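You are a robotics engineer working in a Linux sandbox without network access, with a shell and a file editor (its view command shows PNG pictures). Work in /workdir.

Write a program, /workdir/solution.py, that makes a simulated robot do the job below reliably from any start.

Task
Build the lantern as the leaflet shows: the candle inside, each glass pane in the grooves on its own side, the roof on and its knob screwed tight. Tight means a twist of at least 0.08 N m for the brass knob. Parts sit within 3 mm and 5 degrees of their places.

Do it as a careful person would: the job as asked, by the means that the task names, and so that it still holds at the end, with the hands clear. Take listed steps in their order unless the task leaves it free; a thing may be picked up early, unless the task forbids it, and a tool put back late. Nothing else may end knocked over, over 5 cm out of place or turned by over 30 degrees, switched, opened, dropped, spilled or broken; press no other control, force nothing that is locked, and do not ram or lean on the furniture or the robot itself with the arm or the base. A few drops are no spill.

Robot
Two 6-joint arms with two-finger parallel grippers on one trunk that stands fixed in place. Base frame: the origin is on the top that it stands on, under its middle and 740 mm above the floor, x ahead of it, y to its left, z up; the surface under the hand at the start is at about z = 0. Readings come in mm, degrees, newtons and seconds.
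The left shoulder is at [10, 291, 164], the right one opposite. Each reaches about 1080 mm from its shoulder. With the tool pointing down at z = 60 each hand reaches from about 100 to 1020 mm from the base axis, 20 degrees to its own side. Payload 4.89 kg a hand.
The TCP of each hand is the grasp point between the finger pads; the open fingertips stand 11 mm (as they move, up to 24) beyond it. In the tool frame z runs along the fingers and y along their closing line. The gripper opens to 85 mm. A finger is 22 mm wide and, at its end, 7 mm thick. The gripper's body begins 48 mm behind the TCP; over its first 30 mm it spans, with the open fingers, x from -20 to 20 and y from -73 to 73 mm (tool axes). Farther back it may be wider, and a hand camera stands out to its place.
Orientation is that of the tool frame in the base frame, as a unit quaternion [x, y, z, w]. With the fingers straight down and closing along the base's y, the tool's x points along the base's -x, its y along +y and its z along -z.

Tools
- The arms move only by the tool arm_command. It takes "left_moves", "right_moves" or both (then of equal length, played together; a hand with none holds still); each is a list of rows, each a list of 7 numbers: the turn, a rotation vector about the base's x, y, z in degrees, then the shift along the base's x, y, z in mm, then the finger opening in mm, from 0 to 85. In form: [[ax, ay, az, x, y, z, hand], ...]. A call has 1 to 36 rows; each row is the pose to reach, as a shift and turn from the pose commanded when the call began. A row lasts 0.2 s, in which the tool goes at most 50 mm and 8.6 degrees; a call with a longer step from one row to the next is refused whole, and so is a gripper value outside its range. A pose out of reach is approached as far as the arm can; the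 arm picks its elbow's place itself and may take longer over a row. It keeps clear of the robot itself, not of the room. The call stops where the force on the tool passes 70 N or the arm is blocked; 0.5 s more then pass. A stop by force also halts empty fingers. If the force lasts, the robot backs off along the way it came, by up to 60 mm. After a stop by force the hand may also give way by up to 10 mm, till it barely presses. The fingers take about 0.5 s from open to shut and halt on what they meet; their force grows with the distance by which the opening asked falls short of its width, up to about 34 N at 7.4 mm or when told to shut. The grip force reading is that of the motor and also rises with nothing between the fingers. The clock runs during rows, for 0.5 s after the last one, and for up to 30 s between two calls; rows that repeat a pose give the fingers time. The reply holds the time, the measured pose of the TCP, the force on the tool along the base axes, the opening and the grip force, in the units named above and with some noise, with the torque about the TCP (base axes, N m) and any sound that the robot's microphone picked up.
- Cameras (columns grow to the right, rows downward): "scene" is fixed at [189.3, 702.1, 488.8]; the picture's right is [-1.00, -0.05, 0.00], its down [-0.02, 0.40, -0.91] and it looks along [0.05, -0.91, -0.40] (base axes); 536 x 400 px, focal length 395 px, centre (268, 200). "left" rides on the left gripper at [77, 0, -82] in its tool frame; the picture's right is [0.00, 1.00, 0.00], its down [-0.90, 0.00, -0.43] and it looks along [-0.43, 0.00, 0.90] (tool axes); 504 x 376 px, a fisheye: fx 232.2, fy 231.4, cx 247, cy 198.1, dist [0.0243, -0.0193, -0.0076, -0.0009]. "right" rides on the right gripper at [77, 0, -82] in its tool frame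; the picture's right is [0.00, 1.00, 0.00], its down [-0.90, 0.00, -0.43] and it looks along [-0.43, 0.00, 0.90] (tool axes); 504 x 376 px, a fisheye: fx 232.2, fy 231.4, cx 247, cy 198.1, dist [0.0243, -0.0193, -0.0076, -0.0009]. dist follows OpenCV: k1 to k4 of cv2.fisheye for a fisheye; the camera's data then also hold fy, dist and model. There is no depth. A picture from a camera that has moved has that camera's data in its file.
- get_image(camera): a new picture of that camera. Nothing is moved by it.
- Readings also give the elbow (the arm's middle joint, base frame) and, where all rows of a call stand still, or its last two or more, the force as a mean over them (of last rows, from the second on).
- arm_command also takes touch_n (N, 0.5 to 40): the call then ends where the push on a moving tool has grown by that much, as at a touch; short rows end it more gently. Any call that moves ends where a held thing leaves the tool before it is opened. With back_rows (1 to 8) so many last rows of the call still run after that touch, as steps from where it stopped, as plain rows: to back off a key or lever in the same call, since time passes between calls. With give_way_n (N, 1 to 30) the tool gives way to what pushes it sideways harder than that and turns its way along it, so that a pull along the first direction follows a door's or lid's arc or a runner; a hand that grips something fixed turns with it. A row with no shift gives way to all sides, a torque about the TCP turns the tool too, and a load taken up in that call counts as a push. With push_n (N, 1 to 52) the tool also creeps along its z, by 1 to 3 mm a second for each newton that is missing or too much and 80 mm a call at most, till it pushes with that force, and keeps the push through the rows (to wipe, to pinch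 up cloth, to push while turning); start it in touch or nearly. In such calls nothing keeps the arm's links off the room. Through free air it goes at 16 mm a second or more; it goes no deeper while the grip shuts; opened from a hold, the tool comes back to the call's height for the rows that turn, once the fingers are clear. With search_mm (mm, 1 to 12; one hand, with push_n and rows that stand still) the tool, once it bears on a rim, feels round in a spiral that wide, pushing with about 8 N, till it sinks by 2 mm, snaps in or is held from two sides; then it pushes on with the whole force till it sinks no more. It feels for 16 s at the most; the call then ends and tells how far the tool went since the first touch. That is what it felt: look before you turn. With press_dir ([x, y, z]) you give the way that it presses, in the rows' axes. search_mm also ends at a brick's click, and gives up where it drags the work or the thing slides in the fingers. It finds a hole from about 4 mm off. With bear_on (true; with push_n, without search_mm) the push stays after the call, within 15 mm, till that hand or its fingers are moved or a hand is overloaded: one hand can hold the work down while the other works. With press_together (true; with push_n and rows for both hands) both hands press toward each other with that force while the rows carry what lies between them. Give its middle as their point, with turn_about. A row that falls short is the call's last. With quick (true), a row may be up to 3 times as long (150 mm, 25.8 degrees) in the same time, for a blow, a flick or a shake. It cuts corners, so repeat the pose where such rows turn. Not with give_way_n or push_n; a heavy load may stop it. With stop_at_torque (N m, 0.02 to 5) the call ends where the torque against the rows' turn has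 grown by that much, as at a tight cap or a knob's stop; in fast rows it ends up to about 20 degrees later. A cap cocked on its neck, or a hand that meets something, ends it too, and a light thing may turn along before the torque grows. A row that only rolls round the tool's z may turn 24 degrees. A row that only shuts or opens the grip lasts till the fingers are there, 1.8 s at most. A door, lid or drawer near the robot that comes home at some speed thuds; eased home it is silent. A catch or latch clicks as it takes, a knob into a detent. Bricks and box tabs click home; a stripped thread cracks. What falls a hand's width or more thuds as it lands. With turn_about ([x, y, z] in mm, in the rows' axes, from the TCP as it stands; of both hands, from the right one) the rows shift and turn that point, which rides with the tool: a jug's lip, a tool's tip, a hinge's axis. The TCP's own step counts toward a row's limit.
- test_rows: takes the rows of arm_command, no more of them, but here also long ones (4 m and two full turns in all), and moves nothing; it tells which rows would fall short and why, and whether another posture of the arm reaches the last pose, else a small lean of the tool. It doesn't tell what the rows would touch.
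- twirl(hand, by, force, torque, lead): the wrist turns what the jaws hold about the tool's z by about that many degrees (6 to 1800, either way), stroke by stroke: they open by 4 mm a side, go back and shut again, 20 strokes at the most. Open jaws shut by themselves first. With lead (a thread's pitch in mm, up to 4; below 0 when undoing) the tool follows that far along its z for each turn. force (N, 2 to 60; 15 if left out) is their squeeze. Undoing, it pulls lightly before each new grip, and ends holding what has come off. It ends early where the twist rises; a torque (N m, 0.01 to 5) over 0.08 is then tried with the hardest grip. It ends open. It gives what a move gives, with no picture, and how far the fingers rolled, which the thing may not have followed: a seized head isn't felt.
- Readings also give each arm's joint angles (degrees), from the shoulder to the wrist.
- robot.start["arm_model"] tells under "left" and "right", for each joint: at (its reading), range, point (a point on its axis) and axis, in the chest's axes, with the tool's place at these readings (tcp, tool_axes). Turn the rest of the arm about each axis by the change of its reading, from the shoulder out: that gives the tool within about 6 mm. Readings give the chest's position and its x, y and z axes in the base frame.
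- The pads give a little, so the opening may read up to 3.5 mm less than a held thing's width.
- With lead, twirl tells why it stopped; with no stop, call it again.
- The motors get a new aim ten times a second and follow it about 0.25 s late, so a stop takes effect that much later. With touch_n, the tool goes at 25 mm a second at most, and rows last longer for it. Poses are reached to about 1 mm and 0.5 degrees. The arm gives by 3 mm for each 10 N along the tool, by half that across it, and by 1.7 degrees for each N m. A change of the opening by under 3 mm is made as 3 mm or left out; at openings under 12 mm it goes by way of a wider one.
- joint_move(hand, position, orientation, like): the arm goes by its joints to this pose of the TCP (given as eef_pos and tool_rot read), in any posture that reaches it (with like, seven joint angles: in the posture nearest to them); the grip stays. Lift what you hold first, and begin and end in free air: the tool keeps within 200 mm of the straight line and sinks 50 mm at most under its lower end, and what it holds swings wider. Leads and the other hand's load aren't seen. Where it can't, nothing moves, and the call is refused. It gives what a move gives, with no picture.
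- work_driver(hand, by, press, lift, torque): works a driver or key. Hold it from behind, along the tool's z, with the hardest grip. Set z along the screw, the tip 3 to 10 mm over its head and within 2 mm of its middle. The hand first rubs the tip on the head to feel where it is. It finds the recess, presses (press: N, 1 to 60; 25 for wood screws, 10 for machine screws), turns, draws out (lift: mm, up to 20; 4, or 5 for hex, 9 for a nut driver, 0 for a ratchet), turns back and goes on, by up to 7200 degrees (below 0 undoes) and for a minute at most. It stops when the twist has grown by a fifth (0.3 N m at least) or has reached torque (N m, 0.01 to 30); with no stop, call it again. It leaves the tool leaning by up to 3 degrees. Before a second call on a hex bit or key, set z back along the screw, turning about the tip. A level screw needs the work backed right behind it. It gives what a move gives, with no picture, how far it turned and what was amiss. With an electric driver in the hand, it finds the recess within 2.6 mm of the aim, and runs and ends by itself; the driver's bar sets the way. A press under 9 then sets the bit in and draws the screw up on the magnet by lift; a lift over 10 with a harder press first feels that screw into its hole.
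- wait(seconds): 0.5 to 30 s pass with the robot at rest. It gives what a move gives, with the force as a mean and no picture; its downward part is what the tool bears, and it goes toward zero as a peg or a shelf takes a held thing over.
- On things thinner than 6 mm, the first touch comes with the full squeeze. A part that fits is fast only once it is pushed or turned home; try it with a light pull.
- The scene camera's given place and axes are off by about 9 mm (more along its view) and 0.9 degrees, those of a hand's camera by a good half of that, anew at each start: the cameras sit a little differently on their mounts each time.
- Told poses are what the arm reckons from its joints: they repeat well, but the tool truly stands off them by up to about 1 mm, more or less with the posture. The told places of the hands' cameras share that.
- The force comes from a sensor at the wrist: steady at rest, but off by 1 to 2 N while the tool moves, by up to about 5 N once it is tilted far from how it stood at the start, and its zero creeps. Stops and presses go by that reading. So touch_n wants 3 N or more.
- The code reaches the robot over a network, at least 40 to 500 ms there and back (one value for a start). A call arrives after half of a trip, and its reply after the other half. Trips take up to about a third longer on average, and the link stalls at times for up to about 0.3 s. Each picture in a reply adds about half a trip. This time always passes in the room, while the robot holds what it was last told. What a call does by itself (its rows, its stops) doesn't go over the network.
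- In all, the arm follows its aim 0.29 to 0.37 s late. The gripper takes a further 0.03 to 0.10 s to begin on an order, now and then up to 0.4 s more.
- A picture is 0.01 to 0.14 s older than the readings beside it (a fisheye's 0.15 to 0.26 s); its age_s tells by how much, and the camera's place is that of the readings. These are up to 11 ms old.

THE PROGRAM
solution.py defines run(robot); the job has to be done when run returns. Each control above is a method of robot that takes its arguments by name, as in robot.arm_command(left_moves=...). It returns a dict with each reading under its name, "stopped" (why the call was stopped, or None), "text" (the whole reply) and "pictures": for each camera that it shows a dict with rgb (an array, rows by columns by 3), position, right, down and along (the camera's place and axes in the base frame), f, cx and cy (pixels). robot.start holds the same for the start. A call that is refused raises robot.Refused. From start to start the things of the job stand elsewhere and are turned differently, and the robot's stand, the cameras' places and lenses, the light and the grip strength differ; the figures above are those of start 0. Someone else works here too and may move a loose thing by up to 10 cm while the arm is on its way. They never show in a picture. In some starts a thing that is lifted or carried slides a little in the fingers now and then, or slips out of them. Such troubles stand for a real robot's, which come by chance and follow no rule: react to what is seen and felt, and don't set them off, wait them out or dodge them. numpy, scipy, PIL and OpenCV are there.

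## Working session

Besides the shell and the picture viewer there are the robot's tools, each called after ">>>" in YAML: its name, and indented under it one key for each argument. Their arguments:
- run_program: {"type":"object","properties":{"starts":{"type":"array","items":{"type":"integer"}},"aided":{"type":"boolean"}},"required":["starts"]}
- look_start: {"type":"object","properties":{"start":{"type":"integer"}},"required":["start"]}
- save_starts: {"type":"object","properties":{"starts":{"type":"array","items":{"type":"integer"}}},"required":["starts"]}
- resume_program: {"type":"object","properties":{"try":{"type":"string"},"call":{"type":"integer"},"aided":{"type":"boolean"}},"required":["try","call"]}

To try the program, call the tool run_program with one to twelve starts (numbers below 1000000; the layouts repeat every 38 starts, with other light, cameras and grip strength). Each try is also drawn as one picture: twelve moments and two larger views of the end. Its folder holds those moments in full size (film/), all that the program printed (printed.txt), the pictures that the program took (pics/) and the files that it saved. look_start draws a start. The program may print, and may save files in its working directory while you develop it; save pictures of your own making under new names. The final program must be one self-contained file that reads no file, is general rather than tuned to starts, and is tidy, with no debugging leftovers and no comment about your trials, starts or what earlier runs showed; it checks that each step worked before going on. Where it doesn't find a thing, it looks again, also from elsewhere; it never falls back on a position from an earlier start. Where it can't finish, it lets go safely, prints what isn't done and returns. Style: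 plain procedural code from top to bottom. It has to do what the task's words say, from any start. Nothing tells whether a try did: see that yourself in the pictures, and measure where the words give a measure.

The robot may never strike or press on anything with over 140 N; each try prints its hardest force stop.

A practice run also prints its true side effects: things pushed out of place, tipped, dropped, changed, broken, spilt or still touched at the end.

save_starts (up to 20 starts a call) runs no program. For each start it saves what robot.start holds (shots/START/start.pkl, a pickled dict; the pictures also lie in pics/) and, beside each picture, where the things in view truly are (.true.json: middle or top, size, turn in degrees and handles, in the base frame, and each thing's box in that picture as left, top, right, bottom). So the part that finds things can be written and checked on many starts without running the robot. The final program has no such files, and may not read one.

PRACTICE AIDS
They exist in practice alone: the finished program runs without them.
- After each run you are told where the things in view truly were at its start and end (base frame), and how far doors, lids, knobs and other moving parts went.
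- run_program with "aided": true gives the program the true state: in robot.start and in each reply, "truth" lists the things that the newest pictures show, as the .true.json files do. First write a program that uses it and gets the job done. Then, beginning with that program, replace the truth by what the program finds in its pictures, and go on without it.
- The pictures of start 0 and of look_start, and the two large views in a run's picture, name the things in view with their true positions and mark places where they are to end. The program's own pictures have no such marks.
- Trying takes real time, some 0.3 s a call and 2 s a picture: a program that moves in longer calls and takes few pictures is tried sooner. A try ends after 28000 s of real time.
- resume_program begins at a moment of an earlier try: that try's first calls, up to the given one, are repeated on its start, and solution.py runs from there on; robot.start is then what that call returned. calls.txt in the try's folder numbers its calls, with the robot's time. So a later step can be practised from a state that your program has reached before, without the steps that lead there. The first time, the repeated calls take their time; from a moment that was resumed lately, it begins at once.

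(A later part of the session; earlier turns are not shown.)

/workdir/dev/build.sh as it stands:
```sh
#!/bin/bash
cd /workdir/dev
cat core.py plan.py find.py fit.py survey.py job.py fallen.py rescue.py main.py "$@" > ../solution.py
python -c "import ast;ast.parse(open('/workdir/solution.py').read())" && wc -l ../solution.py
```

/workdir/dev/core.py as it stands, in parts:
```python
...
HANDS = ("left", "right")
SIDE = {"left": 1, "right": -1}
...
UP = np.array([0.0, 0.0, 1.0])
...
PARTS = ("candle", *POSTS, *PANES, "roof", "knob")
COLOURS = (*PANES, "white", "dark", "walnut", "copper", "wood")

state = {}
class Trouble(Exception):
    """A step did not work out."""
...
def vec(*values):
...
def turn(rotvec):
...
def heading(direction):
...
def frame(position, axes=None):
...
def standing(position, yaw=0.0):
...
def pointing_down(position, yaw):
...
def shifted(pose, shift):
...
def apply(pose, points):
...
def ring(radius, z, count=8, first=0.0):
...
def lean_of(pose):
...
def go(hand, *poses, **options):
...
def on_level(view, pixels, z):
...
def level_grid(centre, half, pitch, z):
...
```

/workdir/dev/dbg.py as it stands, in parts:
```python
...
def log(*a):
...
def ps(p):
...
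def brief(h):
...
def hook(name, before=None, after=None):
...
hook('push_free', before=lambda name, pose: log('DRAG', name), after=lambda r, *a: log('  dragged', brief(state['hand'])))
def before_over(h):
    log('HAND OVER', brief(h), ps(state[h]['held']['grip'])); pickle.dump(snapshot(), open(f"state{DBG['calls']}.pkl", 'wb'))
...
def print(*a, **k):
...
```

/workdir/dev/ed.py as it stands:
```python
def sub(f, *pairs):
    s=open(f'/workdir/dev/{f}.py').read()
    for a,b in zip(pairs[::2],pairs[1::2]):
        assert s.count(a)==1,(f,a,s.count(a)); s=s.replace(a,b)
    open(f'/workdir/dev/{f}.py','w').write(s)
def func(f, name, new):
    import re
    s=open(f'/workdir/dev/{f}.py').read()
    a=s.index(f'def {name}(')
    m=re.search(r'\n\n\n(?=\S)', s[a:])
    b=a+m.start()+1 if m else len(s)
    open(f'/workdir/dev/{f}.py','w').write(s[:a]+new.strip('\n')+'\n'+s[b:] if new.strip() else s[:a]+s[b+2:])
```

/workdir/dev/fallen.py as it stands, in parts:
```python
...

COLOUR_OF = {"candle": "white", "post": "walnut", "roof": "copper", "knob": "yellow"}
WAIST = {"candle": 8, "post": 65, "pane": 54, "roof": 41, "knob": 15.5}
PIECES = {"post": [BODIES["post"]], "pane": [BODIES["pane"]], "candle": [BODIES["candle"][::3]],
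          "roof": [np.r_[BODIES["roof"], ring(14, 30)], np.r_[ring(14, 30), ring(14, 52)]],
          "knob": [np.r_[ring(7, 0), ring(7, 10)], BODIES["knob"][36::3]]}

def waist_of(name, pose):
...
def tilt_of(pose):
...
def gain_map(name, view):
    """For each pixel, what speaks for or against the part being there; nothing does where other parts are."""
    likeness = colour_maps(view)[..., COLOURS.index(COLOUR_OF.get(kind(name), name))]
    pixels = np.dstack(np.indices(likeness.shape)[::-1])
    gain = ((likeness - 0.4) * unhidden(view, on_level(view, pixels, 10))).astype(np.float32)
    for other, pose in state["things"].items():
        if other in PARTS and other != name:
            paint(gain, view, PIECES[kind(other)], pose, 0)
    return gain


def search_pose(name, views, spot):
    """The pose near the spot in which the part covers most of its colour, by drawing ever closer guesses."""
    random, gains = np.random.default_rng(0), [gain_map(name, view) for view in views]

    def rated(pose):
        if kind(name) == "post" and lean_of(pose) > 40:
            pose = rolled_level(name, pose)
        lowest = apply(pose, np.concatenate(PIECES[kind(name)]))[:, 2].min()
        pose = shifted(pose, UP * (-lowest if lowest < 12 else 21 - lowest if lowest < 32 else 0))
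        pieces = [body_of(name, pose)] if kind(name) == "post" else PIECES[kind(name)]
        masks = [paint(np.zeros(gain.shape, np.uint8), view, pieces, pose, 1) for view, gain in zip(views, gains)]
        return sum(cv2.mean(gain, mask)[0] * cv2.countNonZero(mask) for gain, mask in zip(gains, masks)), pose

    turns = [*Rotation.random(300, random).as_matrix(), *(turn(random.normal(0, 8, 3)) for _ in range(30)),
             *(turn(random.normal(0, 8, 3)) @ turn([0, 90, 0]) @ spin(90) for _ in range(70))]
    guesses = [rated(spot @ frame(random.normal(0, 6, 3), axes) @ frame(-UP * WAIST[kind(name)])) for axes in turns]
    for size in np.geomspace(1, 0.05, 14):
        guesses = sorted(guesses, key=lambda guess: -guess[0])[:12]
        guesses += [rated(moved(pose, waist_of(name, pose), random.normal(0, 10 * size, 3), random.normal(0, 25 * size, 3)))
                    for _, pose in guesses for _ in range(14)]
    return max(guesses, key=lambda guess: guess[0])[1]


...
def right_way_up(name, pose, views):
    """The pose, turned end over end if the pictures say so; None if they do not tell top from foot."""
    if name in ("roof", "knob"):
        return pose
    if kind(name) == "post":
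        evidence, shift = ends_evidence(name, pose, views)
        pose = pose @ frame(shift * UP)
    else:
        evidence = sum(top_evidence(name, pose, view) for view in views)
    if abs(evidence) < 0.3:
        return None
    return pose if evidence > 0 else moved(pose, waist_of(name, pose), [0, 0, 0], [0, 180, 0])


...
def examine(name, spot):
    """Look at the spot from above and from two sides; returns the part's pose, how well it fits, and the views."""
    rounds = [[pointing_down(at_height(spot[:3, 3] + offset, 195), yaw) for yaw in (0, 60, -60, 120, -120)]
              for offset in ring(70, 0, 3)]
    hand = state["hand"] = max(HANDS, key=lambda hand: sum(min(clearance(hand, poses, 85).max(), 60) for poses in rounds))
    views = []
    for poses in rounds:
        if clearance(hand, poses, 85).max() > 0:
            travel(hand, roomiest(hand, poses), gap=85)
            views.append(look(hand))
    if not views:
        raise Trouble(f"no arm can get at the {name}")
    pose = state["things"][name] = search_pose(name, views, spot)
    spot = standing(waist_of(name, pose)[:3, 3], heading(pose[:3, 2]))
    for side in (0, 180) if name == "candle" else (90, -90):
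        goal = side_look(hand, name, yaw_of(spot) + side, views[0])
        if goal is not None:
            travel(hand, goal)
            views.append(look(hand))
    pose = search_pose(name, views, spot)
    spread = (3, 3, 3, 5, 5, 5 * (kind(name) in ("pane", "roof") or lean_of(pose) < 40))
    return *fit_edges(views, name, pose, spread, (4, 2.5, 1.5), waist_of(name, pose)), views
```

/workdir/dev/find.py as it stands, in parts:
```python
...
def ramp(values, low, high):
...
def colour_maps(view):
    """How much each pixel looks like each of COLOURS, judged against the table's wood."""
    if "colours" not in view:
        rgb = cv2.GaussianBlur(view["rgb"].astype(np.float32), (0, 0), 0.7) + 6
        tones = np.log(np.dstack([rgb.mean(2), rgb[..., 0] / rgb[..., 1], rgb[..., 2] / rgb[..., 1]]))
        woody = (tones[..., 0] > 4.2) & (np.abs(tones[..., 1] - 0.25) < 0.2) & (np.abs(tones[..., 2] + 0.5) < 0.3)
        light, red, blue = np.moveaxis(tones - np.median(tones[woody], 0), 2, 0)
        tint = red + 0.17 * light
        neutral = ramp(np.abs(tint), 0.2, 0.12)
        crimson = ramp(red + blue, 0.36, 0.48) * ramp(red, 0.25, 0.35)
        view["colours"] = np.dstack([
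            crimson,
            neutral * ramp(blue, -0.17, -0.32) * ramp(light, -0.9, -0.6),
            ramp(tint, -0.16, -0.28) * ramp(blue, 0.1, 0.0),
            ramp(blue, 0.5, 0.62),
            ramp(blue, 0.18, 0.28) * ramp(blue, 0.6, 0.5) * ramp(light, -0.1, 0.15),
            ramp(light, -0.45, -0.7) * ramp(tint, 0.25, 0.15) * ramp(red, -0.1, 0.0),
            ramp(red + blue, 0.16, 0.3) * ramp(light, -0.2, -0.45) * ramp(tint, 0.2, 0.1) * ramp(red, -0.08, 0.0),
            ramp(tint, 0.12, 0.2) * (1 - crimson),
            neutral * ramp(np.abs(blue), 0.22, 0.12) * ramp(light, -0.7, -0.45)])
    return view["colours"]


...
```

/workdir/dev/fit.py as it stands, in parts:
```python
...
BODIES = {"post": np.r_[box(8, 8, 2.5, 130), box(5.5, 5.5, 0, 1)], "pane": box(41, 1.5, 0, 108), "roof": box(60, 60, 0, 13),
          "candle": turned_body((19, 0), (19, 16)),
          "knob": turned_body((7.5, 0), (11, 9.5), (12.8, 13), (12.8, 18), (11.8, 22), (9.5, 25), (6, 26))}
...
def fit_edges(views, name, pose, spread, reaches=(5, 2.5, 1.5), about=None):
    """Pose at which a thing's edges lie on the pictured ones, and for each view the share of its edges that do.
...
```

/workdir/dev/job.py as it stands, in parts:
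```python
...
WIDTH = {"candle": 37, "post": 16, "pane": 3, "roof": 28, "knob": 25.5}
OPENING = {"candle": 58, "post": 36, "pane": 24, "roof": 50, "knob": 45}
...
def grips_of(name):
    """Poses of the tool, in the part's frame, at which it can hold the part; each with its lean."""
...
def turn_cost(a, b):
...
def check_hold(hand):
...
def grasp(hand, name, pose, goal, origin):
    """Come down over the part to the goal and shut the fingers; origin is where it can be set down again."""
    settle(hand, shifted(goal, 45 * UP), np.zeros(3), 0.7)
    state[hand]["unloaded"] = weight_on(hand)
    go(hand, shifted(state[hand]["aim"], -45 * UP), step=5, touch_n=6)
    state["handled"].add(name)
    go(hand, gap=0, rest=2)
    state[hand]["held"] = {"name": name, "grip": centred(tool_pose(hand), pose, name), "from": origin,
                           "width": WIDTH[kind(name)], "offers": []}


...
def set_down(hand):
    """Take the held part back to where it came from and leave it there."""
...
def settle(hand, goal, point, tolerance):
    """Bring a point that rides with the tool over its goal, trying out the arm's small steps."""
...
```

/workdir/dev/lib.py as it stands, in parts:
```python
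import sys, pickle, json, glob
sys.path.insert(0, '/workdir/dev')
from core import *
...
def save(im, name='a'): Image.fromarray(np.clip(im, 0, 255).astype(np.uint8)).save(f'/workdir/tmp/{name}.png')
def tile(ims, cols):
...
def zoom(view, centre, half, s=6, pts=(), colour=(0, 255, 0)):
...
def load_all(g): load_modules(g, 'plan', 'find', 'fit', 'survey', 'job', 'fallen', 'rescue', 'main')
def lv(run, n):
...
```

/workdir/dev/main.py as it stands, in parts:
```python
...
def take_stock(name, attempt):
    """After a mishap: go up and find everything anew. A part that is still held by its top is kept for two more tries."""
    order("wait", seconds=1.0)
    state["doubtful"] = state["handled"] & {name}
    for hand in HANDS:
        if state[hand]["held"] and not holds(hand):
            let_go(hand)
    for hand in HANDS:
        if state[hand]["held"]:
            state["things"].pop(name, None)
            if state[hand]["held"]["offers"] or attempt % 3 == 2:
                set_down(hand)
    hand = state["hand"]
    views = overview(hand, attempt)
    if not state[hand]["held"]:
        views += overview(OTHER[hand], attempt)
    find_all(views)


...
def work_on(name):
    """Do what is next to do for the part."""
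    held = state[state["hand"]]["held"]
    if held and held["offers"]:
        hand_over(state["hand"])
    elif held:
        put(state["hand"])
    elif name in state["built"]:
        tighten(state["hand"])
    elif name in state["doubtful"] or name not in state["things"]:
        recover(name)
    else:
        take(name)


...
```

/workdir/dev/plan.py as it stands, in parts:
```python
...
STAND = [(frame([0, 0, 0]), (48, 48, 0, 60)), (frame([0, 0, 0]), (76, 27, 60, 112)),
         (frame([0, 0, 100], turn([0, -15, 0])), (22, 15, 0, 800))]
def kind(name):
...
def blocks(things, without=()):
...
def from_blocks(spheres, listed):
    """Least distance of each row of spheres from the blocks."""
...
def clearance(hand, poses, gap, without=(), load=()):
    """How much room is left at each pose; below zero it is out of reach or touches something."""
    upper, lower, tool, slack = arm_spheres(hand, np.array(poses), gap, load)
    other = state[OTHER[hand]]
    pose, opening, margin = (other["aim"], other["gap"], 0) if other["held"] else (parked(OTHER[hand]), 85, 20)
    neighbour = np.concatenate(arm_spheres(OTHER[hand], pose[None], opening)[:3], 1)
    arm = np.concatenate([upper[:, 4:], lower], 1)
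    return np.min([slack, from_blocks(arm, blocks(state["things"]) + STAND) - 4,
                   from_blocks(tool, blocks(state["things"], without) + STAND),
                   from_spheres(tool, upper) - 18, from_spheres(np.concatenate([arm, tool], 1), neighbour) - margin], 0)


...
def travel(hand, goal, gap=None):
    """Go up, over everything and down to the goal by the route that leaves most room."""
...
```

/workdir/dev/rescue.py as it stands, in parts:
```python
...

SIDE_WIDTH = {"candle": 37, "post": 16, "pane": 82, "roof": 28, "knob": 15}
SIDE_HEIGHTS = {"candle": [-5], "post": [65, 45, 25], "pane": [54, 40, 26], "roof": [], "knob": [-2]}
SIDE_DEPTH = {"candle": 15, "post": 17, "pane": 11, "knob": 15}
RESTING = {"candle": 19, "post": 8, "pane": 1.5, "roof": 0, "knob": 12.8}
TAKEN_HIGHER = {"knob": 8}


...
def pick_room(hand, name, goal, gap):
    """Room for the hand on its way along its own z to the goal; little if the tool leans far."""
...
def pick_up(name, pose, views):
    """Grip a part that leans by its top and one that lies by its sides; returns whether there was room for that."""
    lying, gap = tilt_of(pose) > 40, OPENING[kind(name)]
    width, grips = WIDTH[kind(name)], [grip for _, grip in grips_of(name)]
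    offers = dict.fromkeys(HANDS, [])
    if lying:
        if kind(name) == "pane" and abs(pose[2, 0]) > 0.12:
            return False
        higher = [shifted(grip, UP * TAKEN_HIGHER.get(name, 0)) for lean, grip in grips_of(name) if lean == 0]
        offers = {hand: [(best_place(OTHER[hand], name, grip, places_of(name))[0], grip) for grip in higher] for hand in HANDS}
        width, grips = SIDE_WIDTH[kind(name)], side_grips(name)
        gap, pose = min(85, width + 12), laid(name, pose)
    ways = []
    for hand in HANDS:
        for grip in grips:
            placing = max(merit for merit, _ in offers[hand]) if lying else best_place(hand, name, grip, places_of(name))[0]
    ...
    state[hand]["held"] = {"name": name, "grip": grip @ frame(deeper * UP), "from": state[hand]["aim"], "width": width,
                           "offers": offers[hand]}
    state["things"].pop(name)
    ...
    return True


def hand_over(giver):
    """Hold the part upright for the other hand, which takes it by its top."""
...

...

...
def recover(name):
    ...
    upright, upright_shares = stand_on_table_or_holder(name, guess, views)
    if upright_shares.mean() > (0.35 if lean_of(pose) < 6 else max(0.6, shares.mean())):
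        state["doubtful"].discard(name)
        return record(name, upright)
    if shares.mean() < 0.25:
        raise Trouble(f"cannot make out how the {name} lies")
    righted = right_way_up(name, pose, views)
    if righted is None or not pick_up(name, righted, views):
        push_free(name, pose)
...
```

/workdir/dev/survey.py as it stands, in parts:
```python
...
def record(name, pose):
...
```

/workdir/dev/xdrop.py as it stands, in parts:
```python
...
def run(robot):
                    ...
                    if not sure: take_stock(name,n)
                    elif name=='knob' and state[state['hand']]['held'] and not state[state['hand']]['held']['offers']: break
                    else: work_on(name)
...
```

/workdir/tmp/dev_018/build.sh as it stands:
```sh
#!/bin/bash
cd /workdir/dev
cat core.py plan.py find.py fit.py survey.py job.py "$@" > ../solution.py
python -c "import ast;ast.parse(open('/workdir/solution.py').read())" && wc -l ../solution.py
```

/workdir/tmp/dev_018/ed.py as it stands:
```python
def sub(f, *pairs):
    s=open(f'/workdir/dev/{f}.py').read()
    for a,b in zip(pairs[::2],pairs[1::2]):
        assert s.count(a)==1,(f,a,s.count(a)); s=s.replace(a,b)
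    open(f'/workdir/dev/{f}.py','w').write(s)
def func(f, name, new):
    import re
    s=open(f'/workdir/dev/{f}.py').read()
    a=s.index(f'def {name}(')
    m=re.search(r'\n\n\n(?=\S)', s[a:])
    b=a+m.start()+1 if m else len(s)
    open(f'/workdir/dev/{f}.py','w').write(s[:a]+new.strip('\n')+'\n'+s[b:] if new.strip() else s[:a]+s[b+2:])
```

View /workdir/tmp/a.png

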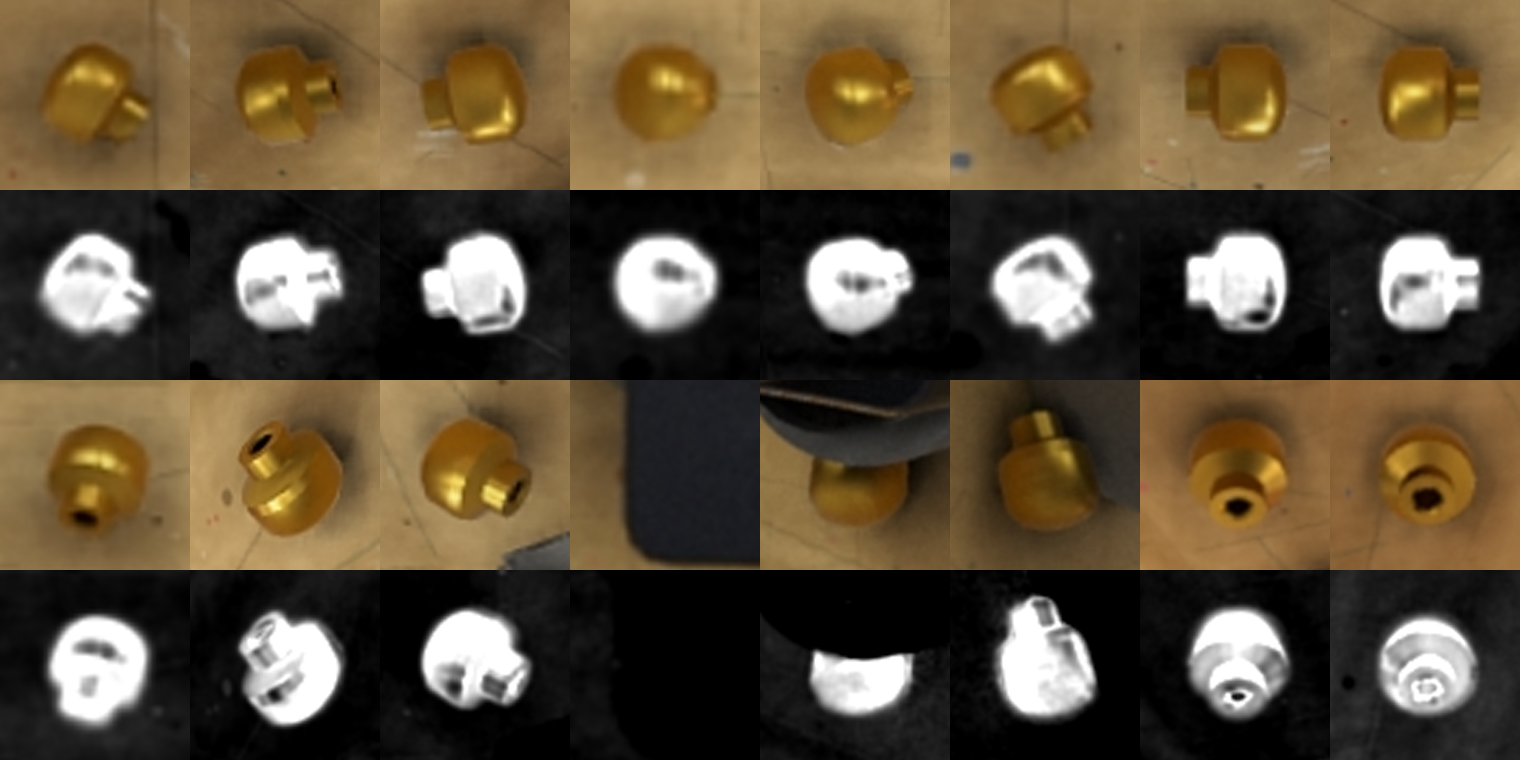

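```bash
cd /workdir/dev; cat > /tmp/e.py <<'EOF'
import sys; sys.path.insert(0,'/workdir/dev')
from ed import *
sub('core','"copper", "wood")','"copper", "brass", "wood")')
sub('find','''            ramp(tint, 0.12, 0.2) * (1 - crimson),
''','''            ramp(tint, 0.12, 0.2) * (1 - crimson),
            ramp(blue - red / 2, -0.2, -0.5),
''')
sub('fallen','"knob": "yellow"}','"knob": "brass"}',
'''"knob": [np.r_[ring(7, 0), ring(7, 10)], BODIES["knob"][36::3]]}''','''"knob": [np.r_[ring(6.7, 0, 12), ring(6.7, 10, 12)], np.r_[ring(6.7, 6.5, 12), BODIES["knob"][36::3]]]}''')
EOF
python /tmp/e.py
cat > /tmp/a.py <<'EOF'
from lib import *
load_all(globals())
import time
C=[('041_start5',r) for r in (range(23,28),range(29,34),range(35,38),range(39,44),range(45,50),range(51,56),range(57,62))]+[('041_start2',range(23,27)),('041_start9',range(23,28)),('040_start117',range(90,95)),('040_start117',range(104,109)),('040_start117',range(117,122)),('040_start117',range(79,81))]
ims=[]
for run,ns in C:
    V=[lv(run,n) for n in ns]
    t=[t for v in V for t in v['truth'] if 'knob' in t['name']][-1]
    o=[]
    for W in (V[:3],V):
        p=search_pose('knob',W,standing(vec(*t['centre'][:2],14)+[2,-2,0]))
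        o.append(f"tilt {tilt_of(p):.0f} head {heading(p[:3,2]):.0f} err {np.round(apply(p,13*UP)-t['centre'],1)}")
    f,q=fit_edges(V,'knob',p,(3,3,3,5,5,0),(4,2.5,1.5),waist_of('knob',p))
    print(run[-4:],ns[0],t['tilt'],o,f"fit {tilt_of(f):.0f} {heading(f[:3,2]):.0f} {np.round(apply(f,13*UP)-t['centre'],1)} q{q.mean():.2f}")
    v=V[-1]; c=np.array(t['centre']); h=int(232*26/np.linalg.norm(v['pose'][:3,3]-c))
    ims.append(cv2.resize(zoom(v,c,h,8,apply(p,np.concatenate(PIECES['knob']))),(220,220)))
save(tile(ims,7))
EOF
PYTHONPATH=.:$PYTHONPATH python /tmp/a.py
```

```text
art5 23 90 ['tilt 161 head -67 err [-0.3  1.   1.4]', 'tilt 54 head 112 err [ 0.4 -1.1 -0.1]'] fit 53 116 [-0.  -0.1 -0.2] q0.50
art5 29 180 ['tilt 177 head 7 err [0.5 0.  0.3]', 'tilt 177 head 11 err [-0.1 -0.7  0.3]'] fit 179 4 [-0.4 -0.2  1.6] q0.69
art5 35 59 ['tilt 171 head 128 err [ 0.9 -0.7  0.8]', 'tilt 171 head 128 err [ 0.9 -0.7  0.8]'] fit 171 137 [ 1.2 -0.5  1. ] q0.53
art5 39 180 ['tilt 164 head -61 err [-0.4  1.1  1.1]', 'tilt 176 head 91 err [-0.   0.4  0.4]'] fit 173 96 [0.1 0.2 1.4] q0.72
art5 45 90 ['tilt 171 head -59 err [-0.2  0.1  0.7]', 'tilt 66 head -27 err [-2.1  0.7 -1.4]'] fit 67 -30 [-1.9  1.2 -1.3] q0.43
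art5 51 127 ['tilt 167 head 145 err [ 1.   0.6 -1. ]', 'tilt 125 head 164 err [ 1.   0.3 -0.5]'] fit 124 165 [ 0.8  0.4 -0.2] q0.68
art5 57 180 ['tilt 169 head -26 err [-0.3  0.5  0.9]', 'tilt 179 head 148 err [ 0.5 -0.   0.1]'] fit 178 117 [0.3 0.5 1.6] q0.69
art2 23 180 ['tilt 179 head 159 err [ 1.7 -0.   0.1]', 'tilt 176 head -94 err [1.  0.5 0.4]'] fit 176 -109 [0.5 0.6 1.2] q0.65
art9 23 59 ['tilt 174 head -11 err [1.  1.6 0.6]', 'tilt 178 head 58 err [0.1 1.1 0.2]'] fit 175 81 [-0.6  0.4  0.9] q0.29
t117 90 180 ['tilt 2 head 74 err [-2.1 -0.3  0.2]', 'tilt 179 head 175 err [-0.4  0.1  0.1]'] fit 176 157 [-0.4  0.2  1.8] q0.59
t117 104 180 ['tilt 4 head 152 err [-1.4 -0.   0.4]', 'tilt 179 head 81 err [-0.3  0.4  0.1]'] fit 176 29 [-0.8 -0.1  1.8] q0.54
t117 117 180 ['tilt 51 head -180 err [ 0.9 -0.2  0.2]', 'tilt 179 head -178 err [ 0.  -0.3  0.1]'] fit 175 160 [ 0.1 -0.3  1.7] q0.66
t117 79 0 ['tilt 17 head -100 err [ 0.4 -0.5  1.4]', 'tilt 17 head -100 err [ 0.4 -0.5  1.4]'] fit 16 -93 [0.4 0.2 0.9] q0.83
```

View /workdir/tmp/a.png

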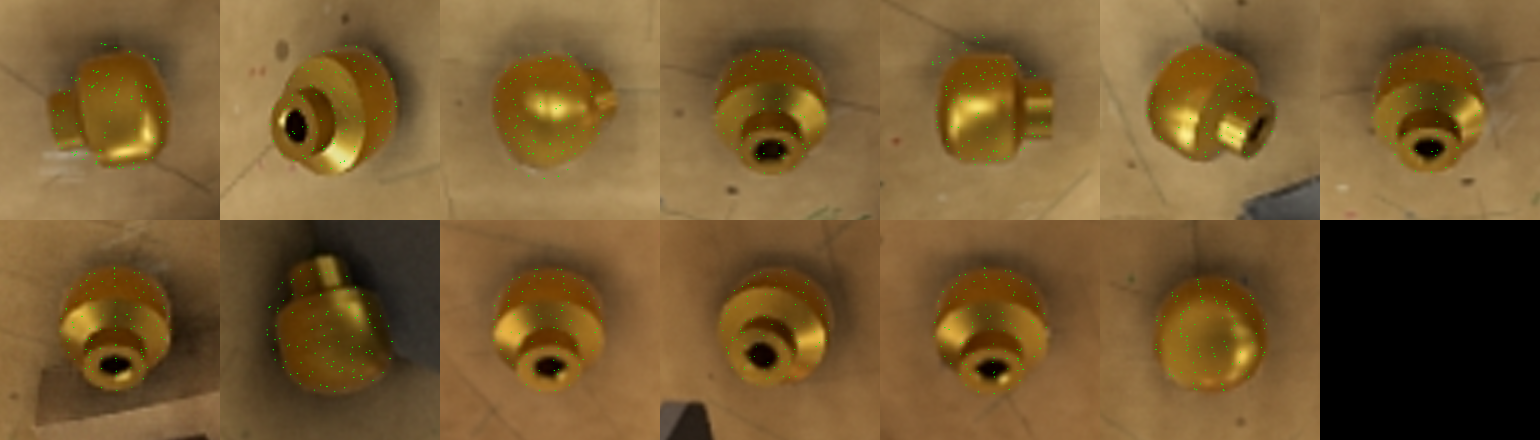

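```bash
cd /workdir/dev; cat > /tmp/e.py <<'EOF'
import sys; sys.path.insert(0,'/workdir/dev')
from ed import *
sub('fallen','''    random, gains = np.random.default_rng(0), [gain_map(name, view) for view in views]
''','''    random, gains = np.random.default_rng(0), [gain_map(name, view) for view in views]
    scatter = np.ptp(np.concatenate(PIECES[kind(name)]), axis=0).max() / 20
''','frame(random.normal(0, 6, 3), axes)','frame(random.normal(0, scatter, 3), axes)','random.normal(0, 10 * size, 3)','random.normal(0, 1.6 * scatter * size, 3)')
EOF
python /tmp/e.py; sed -i "s/p=search_pose('knob',W,standing(vec(\*t\['centre'\]\[:2\],14)+\[2,-2,0\]))/p=search_pose('knob',W,standing(vec(*t['centre'][:2],14)+[2,-2,0]) if not o else standing(waist_of('knob',p)[:3,3]))/" /tmp/a.py; PYTHONPATH=.:$PYTHONPATH python /tmp/a.py
```

```text
art5 23 90 ['tilt 159 head -62 err [-0.3  1.   1.6]', 'tilt 87 head -123 err [ 0.6  1.5 -0.6]'] fit 86 -122 [0.4 1.3 0.1] q0.70
art5 29 180 ['tilt 176 head -0 err [ 0.6 -0.2  0.4]', 'tilt 177 head 70 err [-0.  -0.5  0.3]'] fit 177 93 [-0.3 -0.3  1.5] q0.69
art5 35 59 ['tilt 64 head -98 err [ 0.3  1.3 -1.4]', 'tilt 65 head -102 err [ 0.4  0.8 -1.6]'] fit 64 -101 [ 0.3  0.6 -0.4] q0.67
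art5 39 180 ['tilt 169 head -4 err [-0.3  0.4  0.9]', 'tilt 177 head 124 err [0.2 0.5 0.3]'] fit 177 135 [0.2 0.5 1.6] q0.73
art5 45 90 ['tilt 93 head -147 err [ 1.1  0.5 -0.3]', 'tilt 91 head -149 err [ 0.8  0.1 -0.5]'] fit 94 -153 [1.  0.  0.6] q0.70
art5 51 127 ['tilt 111 head 164 err [ 1.4  0.4 -0.9]', 'tilt 126 head 161 err [ 1.   0.1 -0.5]'] fit 125 158 [0.7 0.1 0. ] q0.64
art5 57 180 ['tilt 173 head -19 err [0.  0.5 0.6]', 'tilt 179 head 59 err [0.3 0.2 0.1]'] fit 177 49 [0.2 0.4 1.7] q0.73
art2 23 180 ['tilt 173 head -136 err [1.9 0.2 0.6]', 'tilt 175 head -60 err [0.9 0.3 0.5]'] fit 176 -93 [0.6 0.5 1.2] q0.64
art9 23 59 ['tilt 173 head 22 err [-0.  -0.2  0.7]', 'tilt 177 head 32 err [-0.1  0.9  0.3]'] fit 175 64 [-0.7  0.4  0.9] q0.29
t117 90 180 ['tilt 175 head 113 err [-0.5 -0.2  0.5]', 'tilt 178 head 27 err [-0.3  0.1  0.2]'] fit 172 32 [-1.  -0.   1.6] q0.66
t117 104 180 ['tilt 164 head 19 err [-1.4 -0.4  1.1]', 'tilt 178 head 31 err [-0.5  0.1  0.2]'] fit 174 19 [-0.9 -0.1  1.6] q0.55
t117 117 180 ['tilt 171 head 161 err [ 0.  -0.5  0.8]', 'tilt 177 head 99 err [-0.1 -0.3  0.3]'] fit 172 113 [-0.  -0.4  1.6] q0.68
t117 79 0 ['tilt 47 head -135 err [1.8 0.8 0.8]', 'tilt 46 head -103 err [0.8 1.  0.8]'] fit 45 -100 [0.8 1.1 2.3] q0.88
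```

```bash
cd /workdir/dev; cat > /tmp/e.py <<'EOF'
import sys; sys.path.insert(0,'/workdir/dev')
from ed import *
sub('fallen','on_level(view, pixels, 10)))','on_level(view, pixels, 10), STAND))',
'for side in (0, 180) if name == "candle" else (90, -90):','for side in {"candle": (0, 180), "knob": (90, 210, 330)}.get(name, (90, -90)):')
sub('plan','''    return np.min([slack, from_blocks(arm,''','''    bulk = np.concatenate([lower, tool[:, tool[0, :, 3] > 10]], 1)
    return np.min([slack, (bulk[..., 2] - bulk[..., 3]).min(1), from_blocks(arm,''',
''' blocks(state["things"]) + STAND) - 4,''',''' blocks(state["things"]) + STAND) - 4,''')
sub('job','''"width": WIDTH[kind(name)], "offers": []}''','''"width": WIDTH[kind(name)], "by top": True}''')
sub('main','''if state[hand]["held"]["offers"] or attempt''','''if not state[hand]["held"]["by top"] or attempt''','''    if held and held["offers"]:''','''    if held and not held["by top"]:''','< 8:','< 12:')
sub('rescue','''SIDE_WIDTH = {"candle": 37, "post": 16, "pane": 82, "roof": 28, "knob": 15}
SIDE_HEIGHTS = {"candle": [-5], "post": [65, 45, 25], "pane": [54, 40, 26], "roof": [], "knob": [-2]}
SIDE_DEPTH = {"candle": 15, "post": 17, "pane": 11, "knob": 15}
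RESTING = {"candle": 19, "post": 8, "pane": 1.5, "roof": 0, "knob": 12.8}
TAKEN_HIGHER = {"knob": 8}
''','''SIDE_WIDTH = {"candle": 37, "post": 16, "pane": 82}
SIDE_HEIGHTS = {"candle": [-5], "post": [65, 45, 25], "pane": [54, 40, 26]}
SIDE_DEPTH = {"candle": 15, "post": 17, "pane": 11}
RESTING = {"candle": 19, "post": 8, "pane": 1.5}
''','''        if kind(name) == "pane" and abs(pose[2, 0]) > 0.12:
            return False
        higher = [shifted(grip, UP * TAKEN_HIGHER.get(name, 0)) for lean, grip in grips_of(name) if lean == 0]
''','''        if name == "roof" or kind(name) == "pane" and abs(pose[2, 0]) > 0.12:
            return False
        straight = [grip for lean, grip in grips_of(name) if lean == 0]
''','for grip in higher]','for grip in straight]','''                           "offers": offers[hand]}''','''                           "by top": not lying, "offers": offers[hand]}''',
'''def hand_over(giver):''','''def leaning(point, toward, lean, yaw):
    """The tool with the point between its fingertips, leaning toward a heading and closing across that."""
    return standing(point, toward) @ frame([0, 0, 0], turn([0, lean, 0])) @ pointing_down(17 * UP, yaw)


def turn_over(pose):
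    """Grip the fallen knob with the tool leaning toward its top and set it down in the open, leaning the other way.

    Returns whether there was room for that.
    """
    head, tilt, gap = apply(pose, 14 * UP), tilt_of(pose), OPENING["knob"]
    towards = range(0, 360, 30) if tilt > 160 else [heading(pose[:3, 2])]
    ways = [(pick_room(hand, "knob", leaning(head, toward, lean, yaw), gap), hand, toward, lean, yaw)
            for hand, toward, lean, yaw in product(HANDS, towards, (28, 14, 0), (180, 0))]
    room, hand, toward, lean, yaw = max(ways, key=lambda way: min(way[0], 6) * 8 + way[3] + way[4] / 12 + (way[1] == state["hand"]))
    if room < 1.5:
        return False
    goal, state["hand"] = leaning(head, toward, lean, yaw), hand
    spots = level_grid(vec(350, 100 * SIDE[hand]), vec(90, 240), 30, 14).reshape(-1, 3)
    spots = spots[np.argsort(from_blocks(np.c_[spots, 0 * spots[:, 0]][:, None], blocks(state["things"], ["knob"]) + STAND))[-12:]]
    ends = [(back, leaning(spot, toward, max(lean - tilt, -back), yaw))
            for back, spot, toward in product((55, 38), spots, range(0, 360, 45))]
    rooms = clearance(hand, [shifted(end, rise * UP) for _, end in ends for rise in (0, 100, 240)], gap, ["knob"]).reshape(-1, 3).min(1)
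    end = ends[np.argmax([8 * min(room, 8) + back - turn_cost(end, goal) for room, (back, end) in zip(rooms, ends)])][1]
    travel(hand, goal @ frame(-55 * UP), gap=gap)
    settle(hand, goal @ frame(-20 * UP), np.zeros(3), 0.6)
    go(hand, state[hand]["aim"] @ frame(20 * UP), step=3, touch_n=5)
    go(hand, gap=0, rest=2)
    state[hand]["held"] = {"name": "knob", "grip": np.linalg.inv(state["things"].pop("knob")) @ goal, "from": end,
                           "width": WIDTH["knob"], "by top": False}
    check_hold(hand)
    set_down(hand)
    return True


def hand_over(giver):''',
'''    if upright_shares.mean() > (0.35 if lean_of(pose) < 6 else max(0.6, shares.mean())):
        state["doubtful"].discard(name)
        return record(name, upright)
    if shares.mean() < 0.25:
        raise Trouble(f"cannot make out how the {name} lies")
''','''    stands = upright_shares.mean() > (0.35 if lean_of(pose) < 6 else max(0.6, shares.mean()))
    if stands and (name != "knob" or tilt_of(pose) < 35):
        state["doubtful"].discard(name)
        return record(name, upright)
    if shares.mean() < 0.25:
        raise Trouble(f"cannot make out how the {name} lies")
    if name == "knob" and turn_over(pose):
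        raise Trouble("the knob had to be turned over")
''','''    righted = right_way_up(name, pose, views)
''','''    righted = None if name == "knob" else right_way_up(name, pose, views)
''')
sub('fallen','''    if name in ("roof", "knob"):
        return pose
''','''    if name == "roof":
        return pose
''')
sub('dbg',"def before_over(h):","hook('turn_over', before=lambda pose: log('TURN', f'tilt {tilt_of(pose):.1f}'), after=lambda r, *a: log('  turned', r, brief(state['hand'])))\nhook('set_down', before=lambda h: log('  set down', brief(h), f\"lean {lean_of(state[h]['aim']):.0f} to\", ps(state[h]['held']['from'])))\ndef before_over(h):")
sub('xdrop',"not state[state['hand']]['held']['offers']","state[state['hand']]['held']['by top']")
EOF
python /tmp/e.py; cd ..; sed -e 's/^SEED=.*/SEED=1; NAMES=["knob"]/' -e 's/n<6/n<8/' dev/xdrop.py > dev/x.py; dev/build.sh dbg.py x.py
```

```text
1921 ../solution.py
```

>>> run_program:
  starts: [1,4,6,8,15,20]
  aided: true

```text
start 1: the program ran to its end; ended at 1349 s after 654 calls; force stops 0; side effects: none; picture: runs/042_start1/film.png
truly, at the start (base frame, mm): lantern base middle [231.0, -83.0, 15.0], turned -30.0 degrees; grooved post middle [403.0, -126.0, 71.0], turned 107.0 degrees; grooved post middle [417.0, -172.0, 71.0], turned -163.0 degrees; grooved post middle [432.0, -218.0, 71.0], turned 107.0 degrees; grooved post middle [446.0, -263.0, 71.0], turned -163.0 degrees; battery candle middle [424.0, -51.0, 17.0], turned -78.0 degrees; glass pane middle [181.0, 72.0, 60.0], turned -84.0 degrees; glass pane middle [301.0, 323.0, 60.0], turned -98.0 degrees; glass pane middle [168.0, 186.0, 60.0], turned -84.0 degrees; glass pane middle [289.0, 209.0, 60.0], turned -98.0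 degrees; copper roof middle [240.0, -268.0, 32.0], turned -124.0 degrees; brass knob middle [327.0, 77.0, 13.0], turned -52.0 degrees; lantern leaflet middle [641.0, -62.0, 133.0], turned -93.0 degrees; post holder middle [424.0, -195.0, 11.0], turned -73.0 degrees; pane holder middle [295.0, 266.0, 10.0], turned -98.0 degrees
truly, at the end (base frame, mm): lantern base middle [137.0, -85.0, 15.0], turned -29.0 degrees; grooved post middle [403.0, -126.0, 71.0], turned 107.0 degrees; grooved post middle [417.0, -172.0, 71.0], turned -163.0 degrees; grooved post middle [432.0, -218.0, 71.0], turned 107.0 degrees; grooved post middle [446.0, -263.0, 71.0], turned -163.0 degrees; battery candle middle [424.0, -51.0, 17.0], turned -78.0 degrees; glass pane middle [181.0, 72.0, 60.0], turned -84.0 degrees; glass pane middle [301.0, 323.0, 60.0], turned -98.0 degrees; glass pane middle [168.0, 186.0, 60.0], turned -84.0 degrees; glass pane middle [289.0, 209.0, 60.0], turned -98.0 degrees; copper roof middle [240.0, -268.0, 32.0], turned -124.0 degrees; brass knob middle [440.0, 159.0, 13.0], turned 139.0 degrees; pane holder middle [295.0, 266.0, 10.0], turned -98.0 degrees; pane holder middle [173.0, 129.0, 10.0], turned -84.0 degrees; lantern leaflet middle [641.0, -62.0, 133.0], turned -93.0 degrees; post holder middle [424.0, -195.0, 11.0], turned -73.0 degrees

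start 4: the program ran to its end; ended at 1327 s after 664 calls; force stops 0; side effects: none; picture: runs/042_start4/film.png
truly, at the start (base frame, mm): lantern base middle [184.0, -25.0, 15.0], turned 136.0 degrees; grooved post middle [391.0, -66.0, 71.0], turned 83.0 degrees; grooved post middle [385.0, -114.0, 71.0], turned 173.0 degrees; grooved post middle [379.0, -162.0, 71.0], turned 83.0 degrees; grooved post middle [374.0, -209.0, 71.0], turned 173.0 degrees; battery candle middle [436.0, 36.0, 17.0], turned -73.0 degrees; glass pane middle [195.0, 245.0, 60.0], turned -91.0 degrees; glass pane middle [396.0, 362.0, 60.0], turned -89.0 degrees; glass pane middle [198.0, 359.0, 60.0], turned -91.0 degrees; glass pane middle [401.0, 248.0, 60.0], turned -89.0 degrees; copper roof middle [147.0, -232.0, 32.0], turned -154.0 degrees; brass knob middle [340.0, -294.0, 13.0], turned 127.0 degrees; lantern leaflet middle [641.0, 45.0, 133.0], turned -84.0 degrees; post holder middle [382.0, -138.0, 11.0], turned -97.0 degrees; pane holder middle [399.0, 305.0, 10.0], turned -89.0 degrees
truly, at the end (base frame, mm): lantern base middle [184.0, -25.0, 15.0], turned 136.0 degrees; grooved post middle [391.0, -66.0, 71.0], turned 84.0 degrees; grooved post middle [386.0, -114.0, 71.0], turned 174.0 degrees; grooved post middle [381.0, -162.0, 71.0], turned 84.0 degrees; grooved post middle [376.0, -209.0, 71.0], turned 174.0 degrees; battery candle middle [436.0, 36.0, 17.0], turned -73.0 degrees; glass pane middle [195.0, 245.0, 60.0], turned -91.0 degrees; glass pane middle [396.0, 362.0, 60.0], turned -89.0 degrees; glass pane middle [198.0, 359.0, 60.0], turned -91.0 degrees; glass pane middle [401.0, 248.0, 60.0], turned -89.0 degrees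; copper roof middle [147.0, -232.0, 32.0], turned -154.0 degrees; brass knob middle [290.0, 159.0, 13.0], turned 39.0 degrees; pane holder middle [195.0, 302.0, 10.0], turned -91.0 degrees; pane holder middle [399.0, 305.0, 10.0], turned -89.0 degrees; post holder middle [383.0, -138.0, 11.0], turned -96.0 degrees; lantern leaflet middle [641.0, 45.0, 133.0], turned -84.0 degrees

start 6: the program ran to its end; ended at 1403 s after 667 calls; force stops 0; side effects: none; picture: runs/042_start6/film.png
truly, at the start (base frame, mm): lantern base middle [277.0, -13.0, 15.0], turned 125.0 degrees; grooved post middle [423.0, -75.0, 71.0], turned 93.0 degrees; grooved post middle [426.0, -123.0, 71.0], turned -177.0 degrees; grooved post middle [429.0, -171.0, 71.0], turned 93.0 degrees; grooved post middle [431.0, -219.0, 71.0], turned -177.0 degrees; battery candle middle [402.0, 82.0, 17.0], turned -93.0 degrees; glass pane middle [199.0, 235.0, 60.0], turned -88.0 degrees; glass pane middle [289.0, 336.0, 60.0], turned -83.0 degrees; glass pane middle [195.0, 349.0, 60.0], turned -88.0 degrees; glass pane middle [306.0, 223.0, 60.0], turned -83.0 degrees; copper roof middle [206.0, -240.0, 32.0], turned 27.0 degrees; brass knob middle [381.0, 200.0, 13.0], turned -54.0 degrees; lantern leaflet middle [619.0, 143.0, 133.0], turned -82.0 degrees; post holder middle [427.0, -147.0, 11.0], turned -87.0 degrees; pane holder middle [297.0, 280.0, 10.0], turned -83.0 degrees
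truly, at the end (base frame, mm): lantern base middle [270.0, -8.0, 15.0], turned 124.0 degrees; grooved post middle [423.0, -75.0, 71.0], turned 93.0 degrees; grooved post middle [426.0, -123.0, 71.0], turned -177.0 degrees; grooved post middle [429.0, -171.0, 71.0], turned 93.0 degrees; grooved post middle [431.0, -219.0, 71.0], turned -177.0 degrees; battery candle middle [352.0, 95.0, 17.0], turned -92.0 degrees; glass pane middle [199.0, 235.0, 60.0], turned -88.0 degrees; glass pane middle [289.0, 336.0, 60.0], turned -83.0 degrees; glass pane middle [195.0, 349.0, 60.0], turned -88.0 degrees; glass pane middle [306.0, 223.0, 60.0], turned -83.0 degrees; copper roof middle [206.0, -240.0, 32.0], turned 27.0 degrees; brass knob middle [410.0, 245.0, 13.0], turned -2.0 degrees; pane holder middle [297.0, 280.0, 10.0], turned -83.0 degrees; lantern leaflet middle [619.0, 143.0, 133.0], turned -82.0 degrees; pane holder middle [196.0, 292.0, 10.0], turned -88.0 degrees; post holder middle [427.0, -147.0, 11.0], turned -87.0 degrees

start 8: the program ran to its end; ended at 1393 s after 665 calls; force stops 0; side effects: none; picture: runs/042_start8/film.png
truly, at the start (base frame, mm): lantern base middle [257.0, 10.0, 15.0], turned 3.0 degrees; grooved post middle [365.0, -178.0, 71.0], turned 93.0 degrees; grooved post middle [368.0, -225.0, 71.0], turned -177.0 degrees; grooved post middle [371.0, -273.0, 71.0], turned 93.0 degrees; grooved post middle [374.0, -321.0, 71.0], turned -177.0 degrees; battery candle middle [281.0, -101.0, 17.0], turned 22.0 degrees; glass pane middle [268.0, 212.0, 60.0], turned -62.0 degrees; glass pane middle [397.0, 267.0, 60.0], turned -77.0 degrees; glass pane middle [215.0, 312.0, 60.0], turned -62.0 degrees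; glass pane middle [426.0, 156.0, 60.0], turned -77.0 degrees; copper roof middle [198.0, -242.0, 32.0], turned 17.0 degrees; brass knob middle [444.0, -138.0, 13.0], turned -143.0 degrees; lantern leaflet middle [644.0, 44.0, 133.0], turned -84.0 degrees; pane holder middle [411.0, 211.0, 10.0], turned -77.0 degrees; post holder middle [369.0, -249.0, 11.0], turned -87.0 degrees; pane holder middle [240.0, 261.0, 10.0], turned -62.0 degrees
truly, at the end (base frame, mm): lantern base middle [257.0, 10.0, 15.0], turned 3.0 degrees; grooved post middle [365.0, -178.0, 71.0], turned 93.0 degrees; grooved post middle [368.0, -225.0, 71.0], turned -177.0 degrees; grooved post middle [371.0, -273.0, 71.0], turned 93.0 degrees; grooved post middle [374.0, -321.0, 71.0], turned -177.0 degrees; battery candle middle [226.0, -89.0, 17.0], turned 14.0 degrees; glass pane middle [268.0, 212.0, 60.0], turned -62.0 degrees; glass pane middle [397.0, 267.0, 60.0], turned -77.0 degrees; glass pane middle [215.0, 312.0, 60.0], turned -62.0 degrees; glass pane middle [426.0, 156.0, 60.0], turned -77.0 degrees; copper roof middle [198.0, -242.0, 32.0], turned 17.0 degrees; brass knob middle [441.0, -99.0, 13.0], turned -135.0 degrees; post holder middle [369.0, -249.0, 11.0], turned -87.0 degrees; lantern leaflet middle [644.0, 44.0, 133.0], turned -84.0 degrees; pane holder middle [411.0, 211.0, 10.0], turned -77.0 degrees; pane holder middle [240.0, 261.0, 10.0], turned -62.0 degrees

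start 15: the program ran to its end; ended at 154 s after 78 calls; force stops 0; side effects: none; picture: runs/042_start15/film.png
truly, at the start (base frame, mm): lantern base middle [319.0, -15.0, 15.0], turned 76.0 degrees; grooved post middle [406.0, -174.0, 71.0], turned 76.0 degrees; grooved post middle [394.0, -220.0, 71.0], turned 166.0 degrees; grooved post middle [382.0, -267.0, 71.0], turned 76.0 degrees; grooved post middle [370.0, -313.0, 71.0], turned 166.0 degrees; battery candle middle [112.0, -173.0, 17.0], turned 66.0 degrees; glass pane middle [240.0, 175.0, 60.0], turned -105.0 degrees; glass pane middle [436.0, 250.0, 60.0], turned -84.0 degrees; glass pane middle [269.0, 286.0, 60.0], turned -105.0 degrees; glass pane middle [452.0, 137.0, 60.0], turned -84.0 degrees; copper roof middle [227.0, -345.0, 32.0], turned 20.0 degrees; brass knob middle [458.0, -412.0, 13.0], turned -136.0 degrees; lantern leaflet middle [622.0, -95.0, 133.0], turned -96.0 degrees; pane holder middle [444.0, 194.0, 10.0], turned -84.0 degrees; post holder middle [388.0, -243.0, 11.0], turned -104.0 degrees
truly, at the end (base frame, mm): lantern base middle [319.0, -15.0, 15.0], turned 76.0 degrees; grooved post middle [406.0, -174.0, 71.0], turned 76.0 degrees; grooved post middle [394.0, -220.0, 71.0], turned 166.0 degrees; grooved post middle [382.0, -267.0, 71.0], turned 76.0 degrees; grooved post middle [370.0, -313.0, 71.0], turned 166.0 degrees; battery candle middle [112.0, -173.0, 17.0], turned 66.0 degrees; glass pane middle [240.0, 175.0, 60.0], turned -105.0 degrees; glass pane middle [436.0, 250.0, 60.0], turned -84.0 degrees; glass pane middle [269.0, 286.0, 60.0], turned -105.0 degrees; glass pane middle [452.0, 137.0, 60.0], turned -84.0 degrees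; copper roof middle [227.0, -345.0, 32.0], turned 20.0 degrees; brass knob middle [453.0, -494.0, 13.0], turned -137.0 degrees; post holder middle [388.0, -243.0, 11.0], turned -104.0 degrees; lantern leaflet middle [622.0, -95.0, 133.0], turned -96.0 degrees

start 20: the program ran to its end; ended at 1350 s after 640 calls; force stops 0; side effects: none; picture: runs/042_start20/film.png
truly, at the start (base frame, mm): lantern base middle [388.0, 39.0, 15.0], turned 81.0 degrees; grooved post middle [388.0, -107.0, 71.0], turned 98.0 degrees; grooved post middle [395.0, -154.0, 71.0], turned -172.0 degrees; grooved post middle [402.0, -202.0, 71.0], turned 98.0 degrees; grooved post middle [408.0, -249.0, 71.0], turned -172.0 degrees; battery candle middle [253.0, -93.0, 17.0], turned -168.0 degrees; glass pane middle [108.0, 119.0, 60.0], turned -99.0 degrees; glass pane middle [420.0, 290.0, 60.0], turned -94.0 degrees; glass pane middle [125.0, 232.0, 60.0], turned -99.0 degrees; glass pane middle [415.0, 176.0, 60.0], turned -94.0 degrees; copper roof middle [137.0, -227.0, 32.0], turned -50.0 degrees; brass knob middle [511.0, -345.0, 13.0], turned -167.0 degrees; pane holder middle [417.0, 233.0, 10.0], turned -94.0 degrees; lantern leaflet middle [618.0, -57.0, 133.0], turned -87.0 degrees; post holder middle [398.0, -178.0, 11.0], turned -82.0 degrees; pane holder middle [115.0, 176.0, 10.0], turned -99.0 degrees
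truly, at the end (base frame, mm): lantern base middle [388.0, 39.0, 15.0], turned 81.0 degrees; grooved post middle [388.0, -107.0, 71.0], turned 98.0 degrees; grooved post middle [395.0, -154.0, 71.0], turned -172.0 degrees; grooved post middle [402.0, -202.0, 71.0], turned 98.0 degrees; grooved post middle [408.0, -249.0, 71.0], turned -172.0 degrees; battery candle middle [253.0, -93.0, 17.0], turned -168.0 degrees; glass pane middle [110.0, 119.0, 60.0], turned -100.0 degrees; glass pane middle [420.0, 290.0, 60.0], turned -94.0 degrees; glass pane middle [130.0, 231.0, 60.0], turned -100.0 degrees; glass pane middle [415.0, 176.0, 60.0], turned -94.0 degrees; copper roof middle [137.0, -227.0, 32.0], turned -50.0 degrees; brass knob middle [259.0, 159.0, 13.0], turned 101.0 degrees; pane holder middle [118.0, 175.0, 10.0], turned -100.0 degrees; pane holder middle [417.0, 233.0, 10.0], turned -94.0 degrees; post holder middle [398.0, -178.0, 11.0], turned -82.0 degrees; lantern leaflet middle [618.0, -57.0, 133.0], turned -87.0 degrees
```

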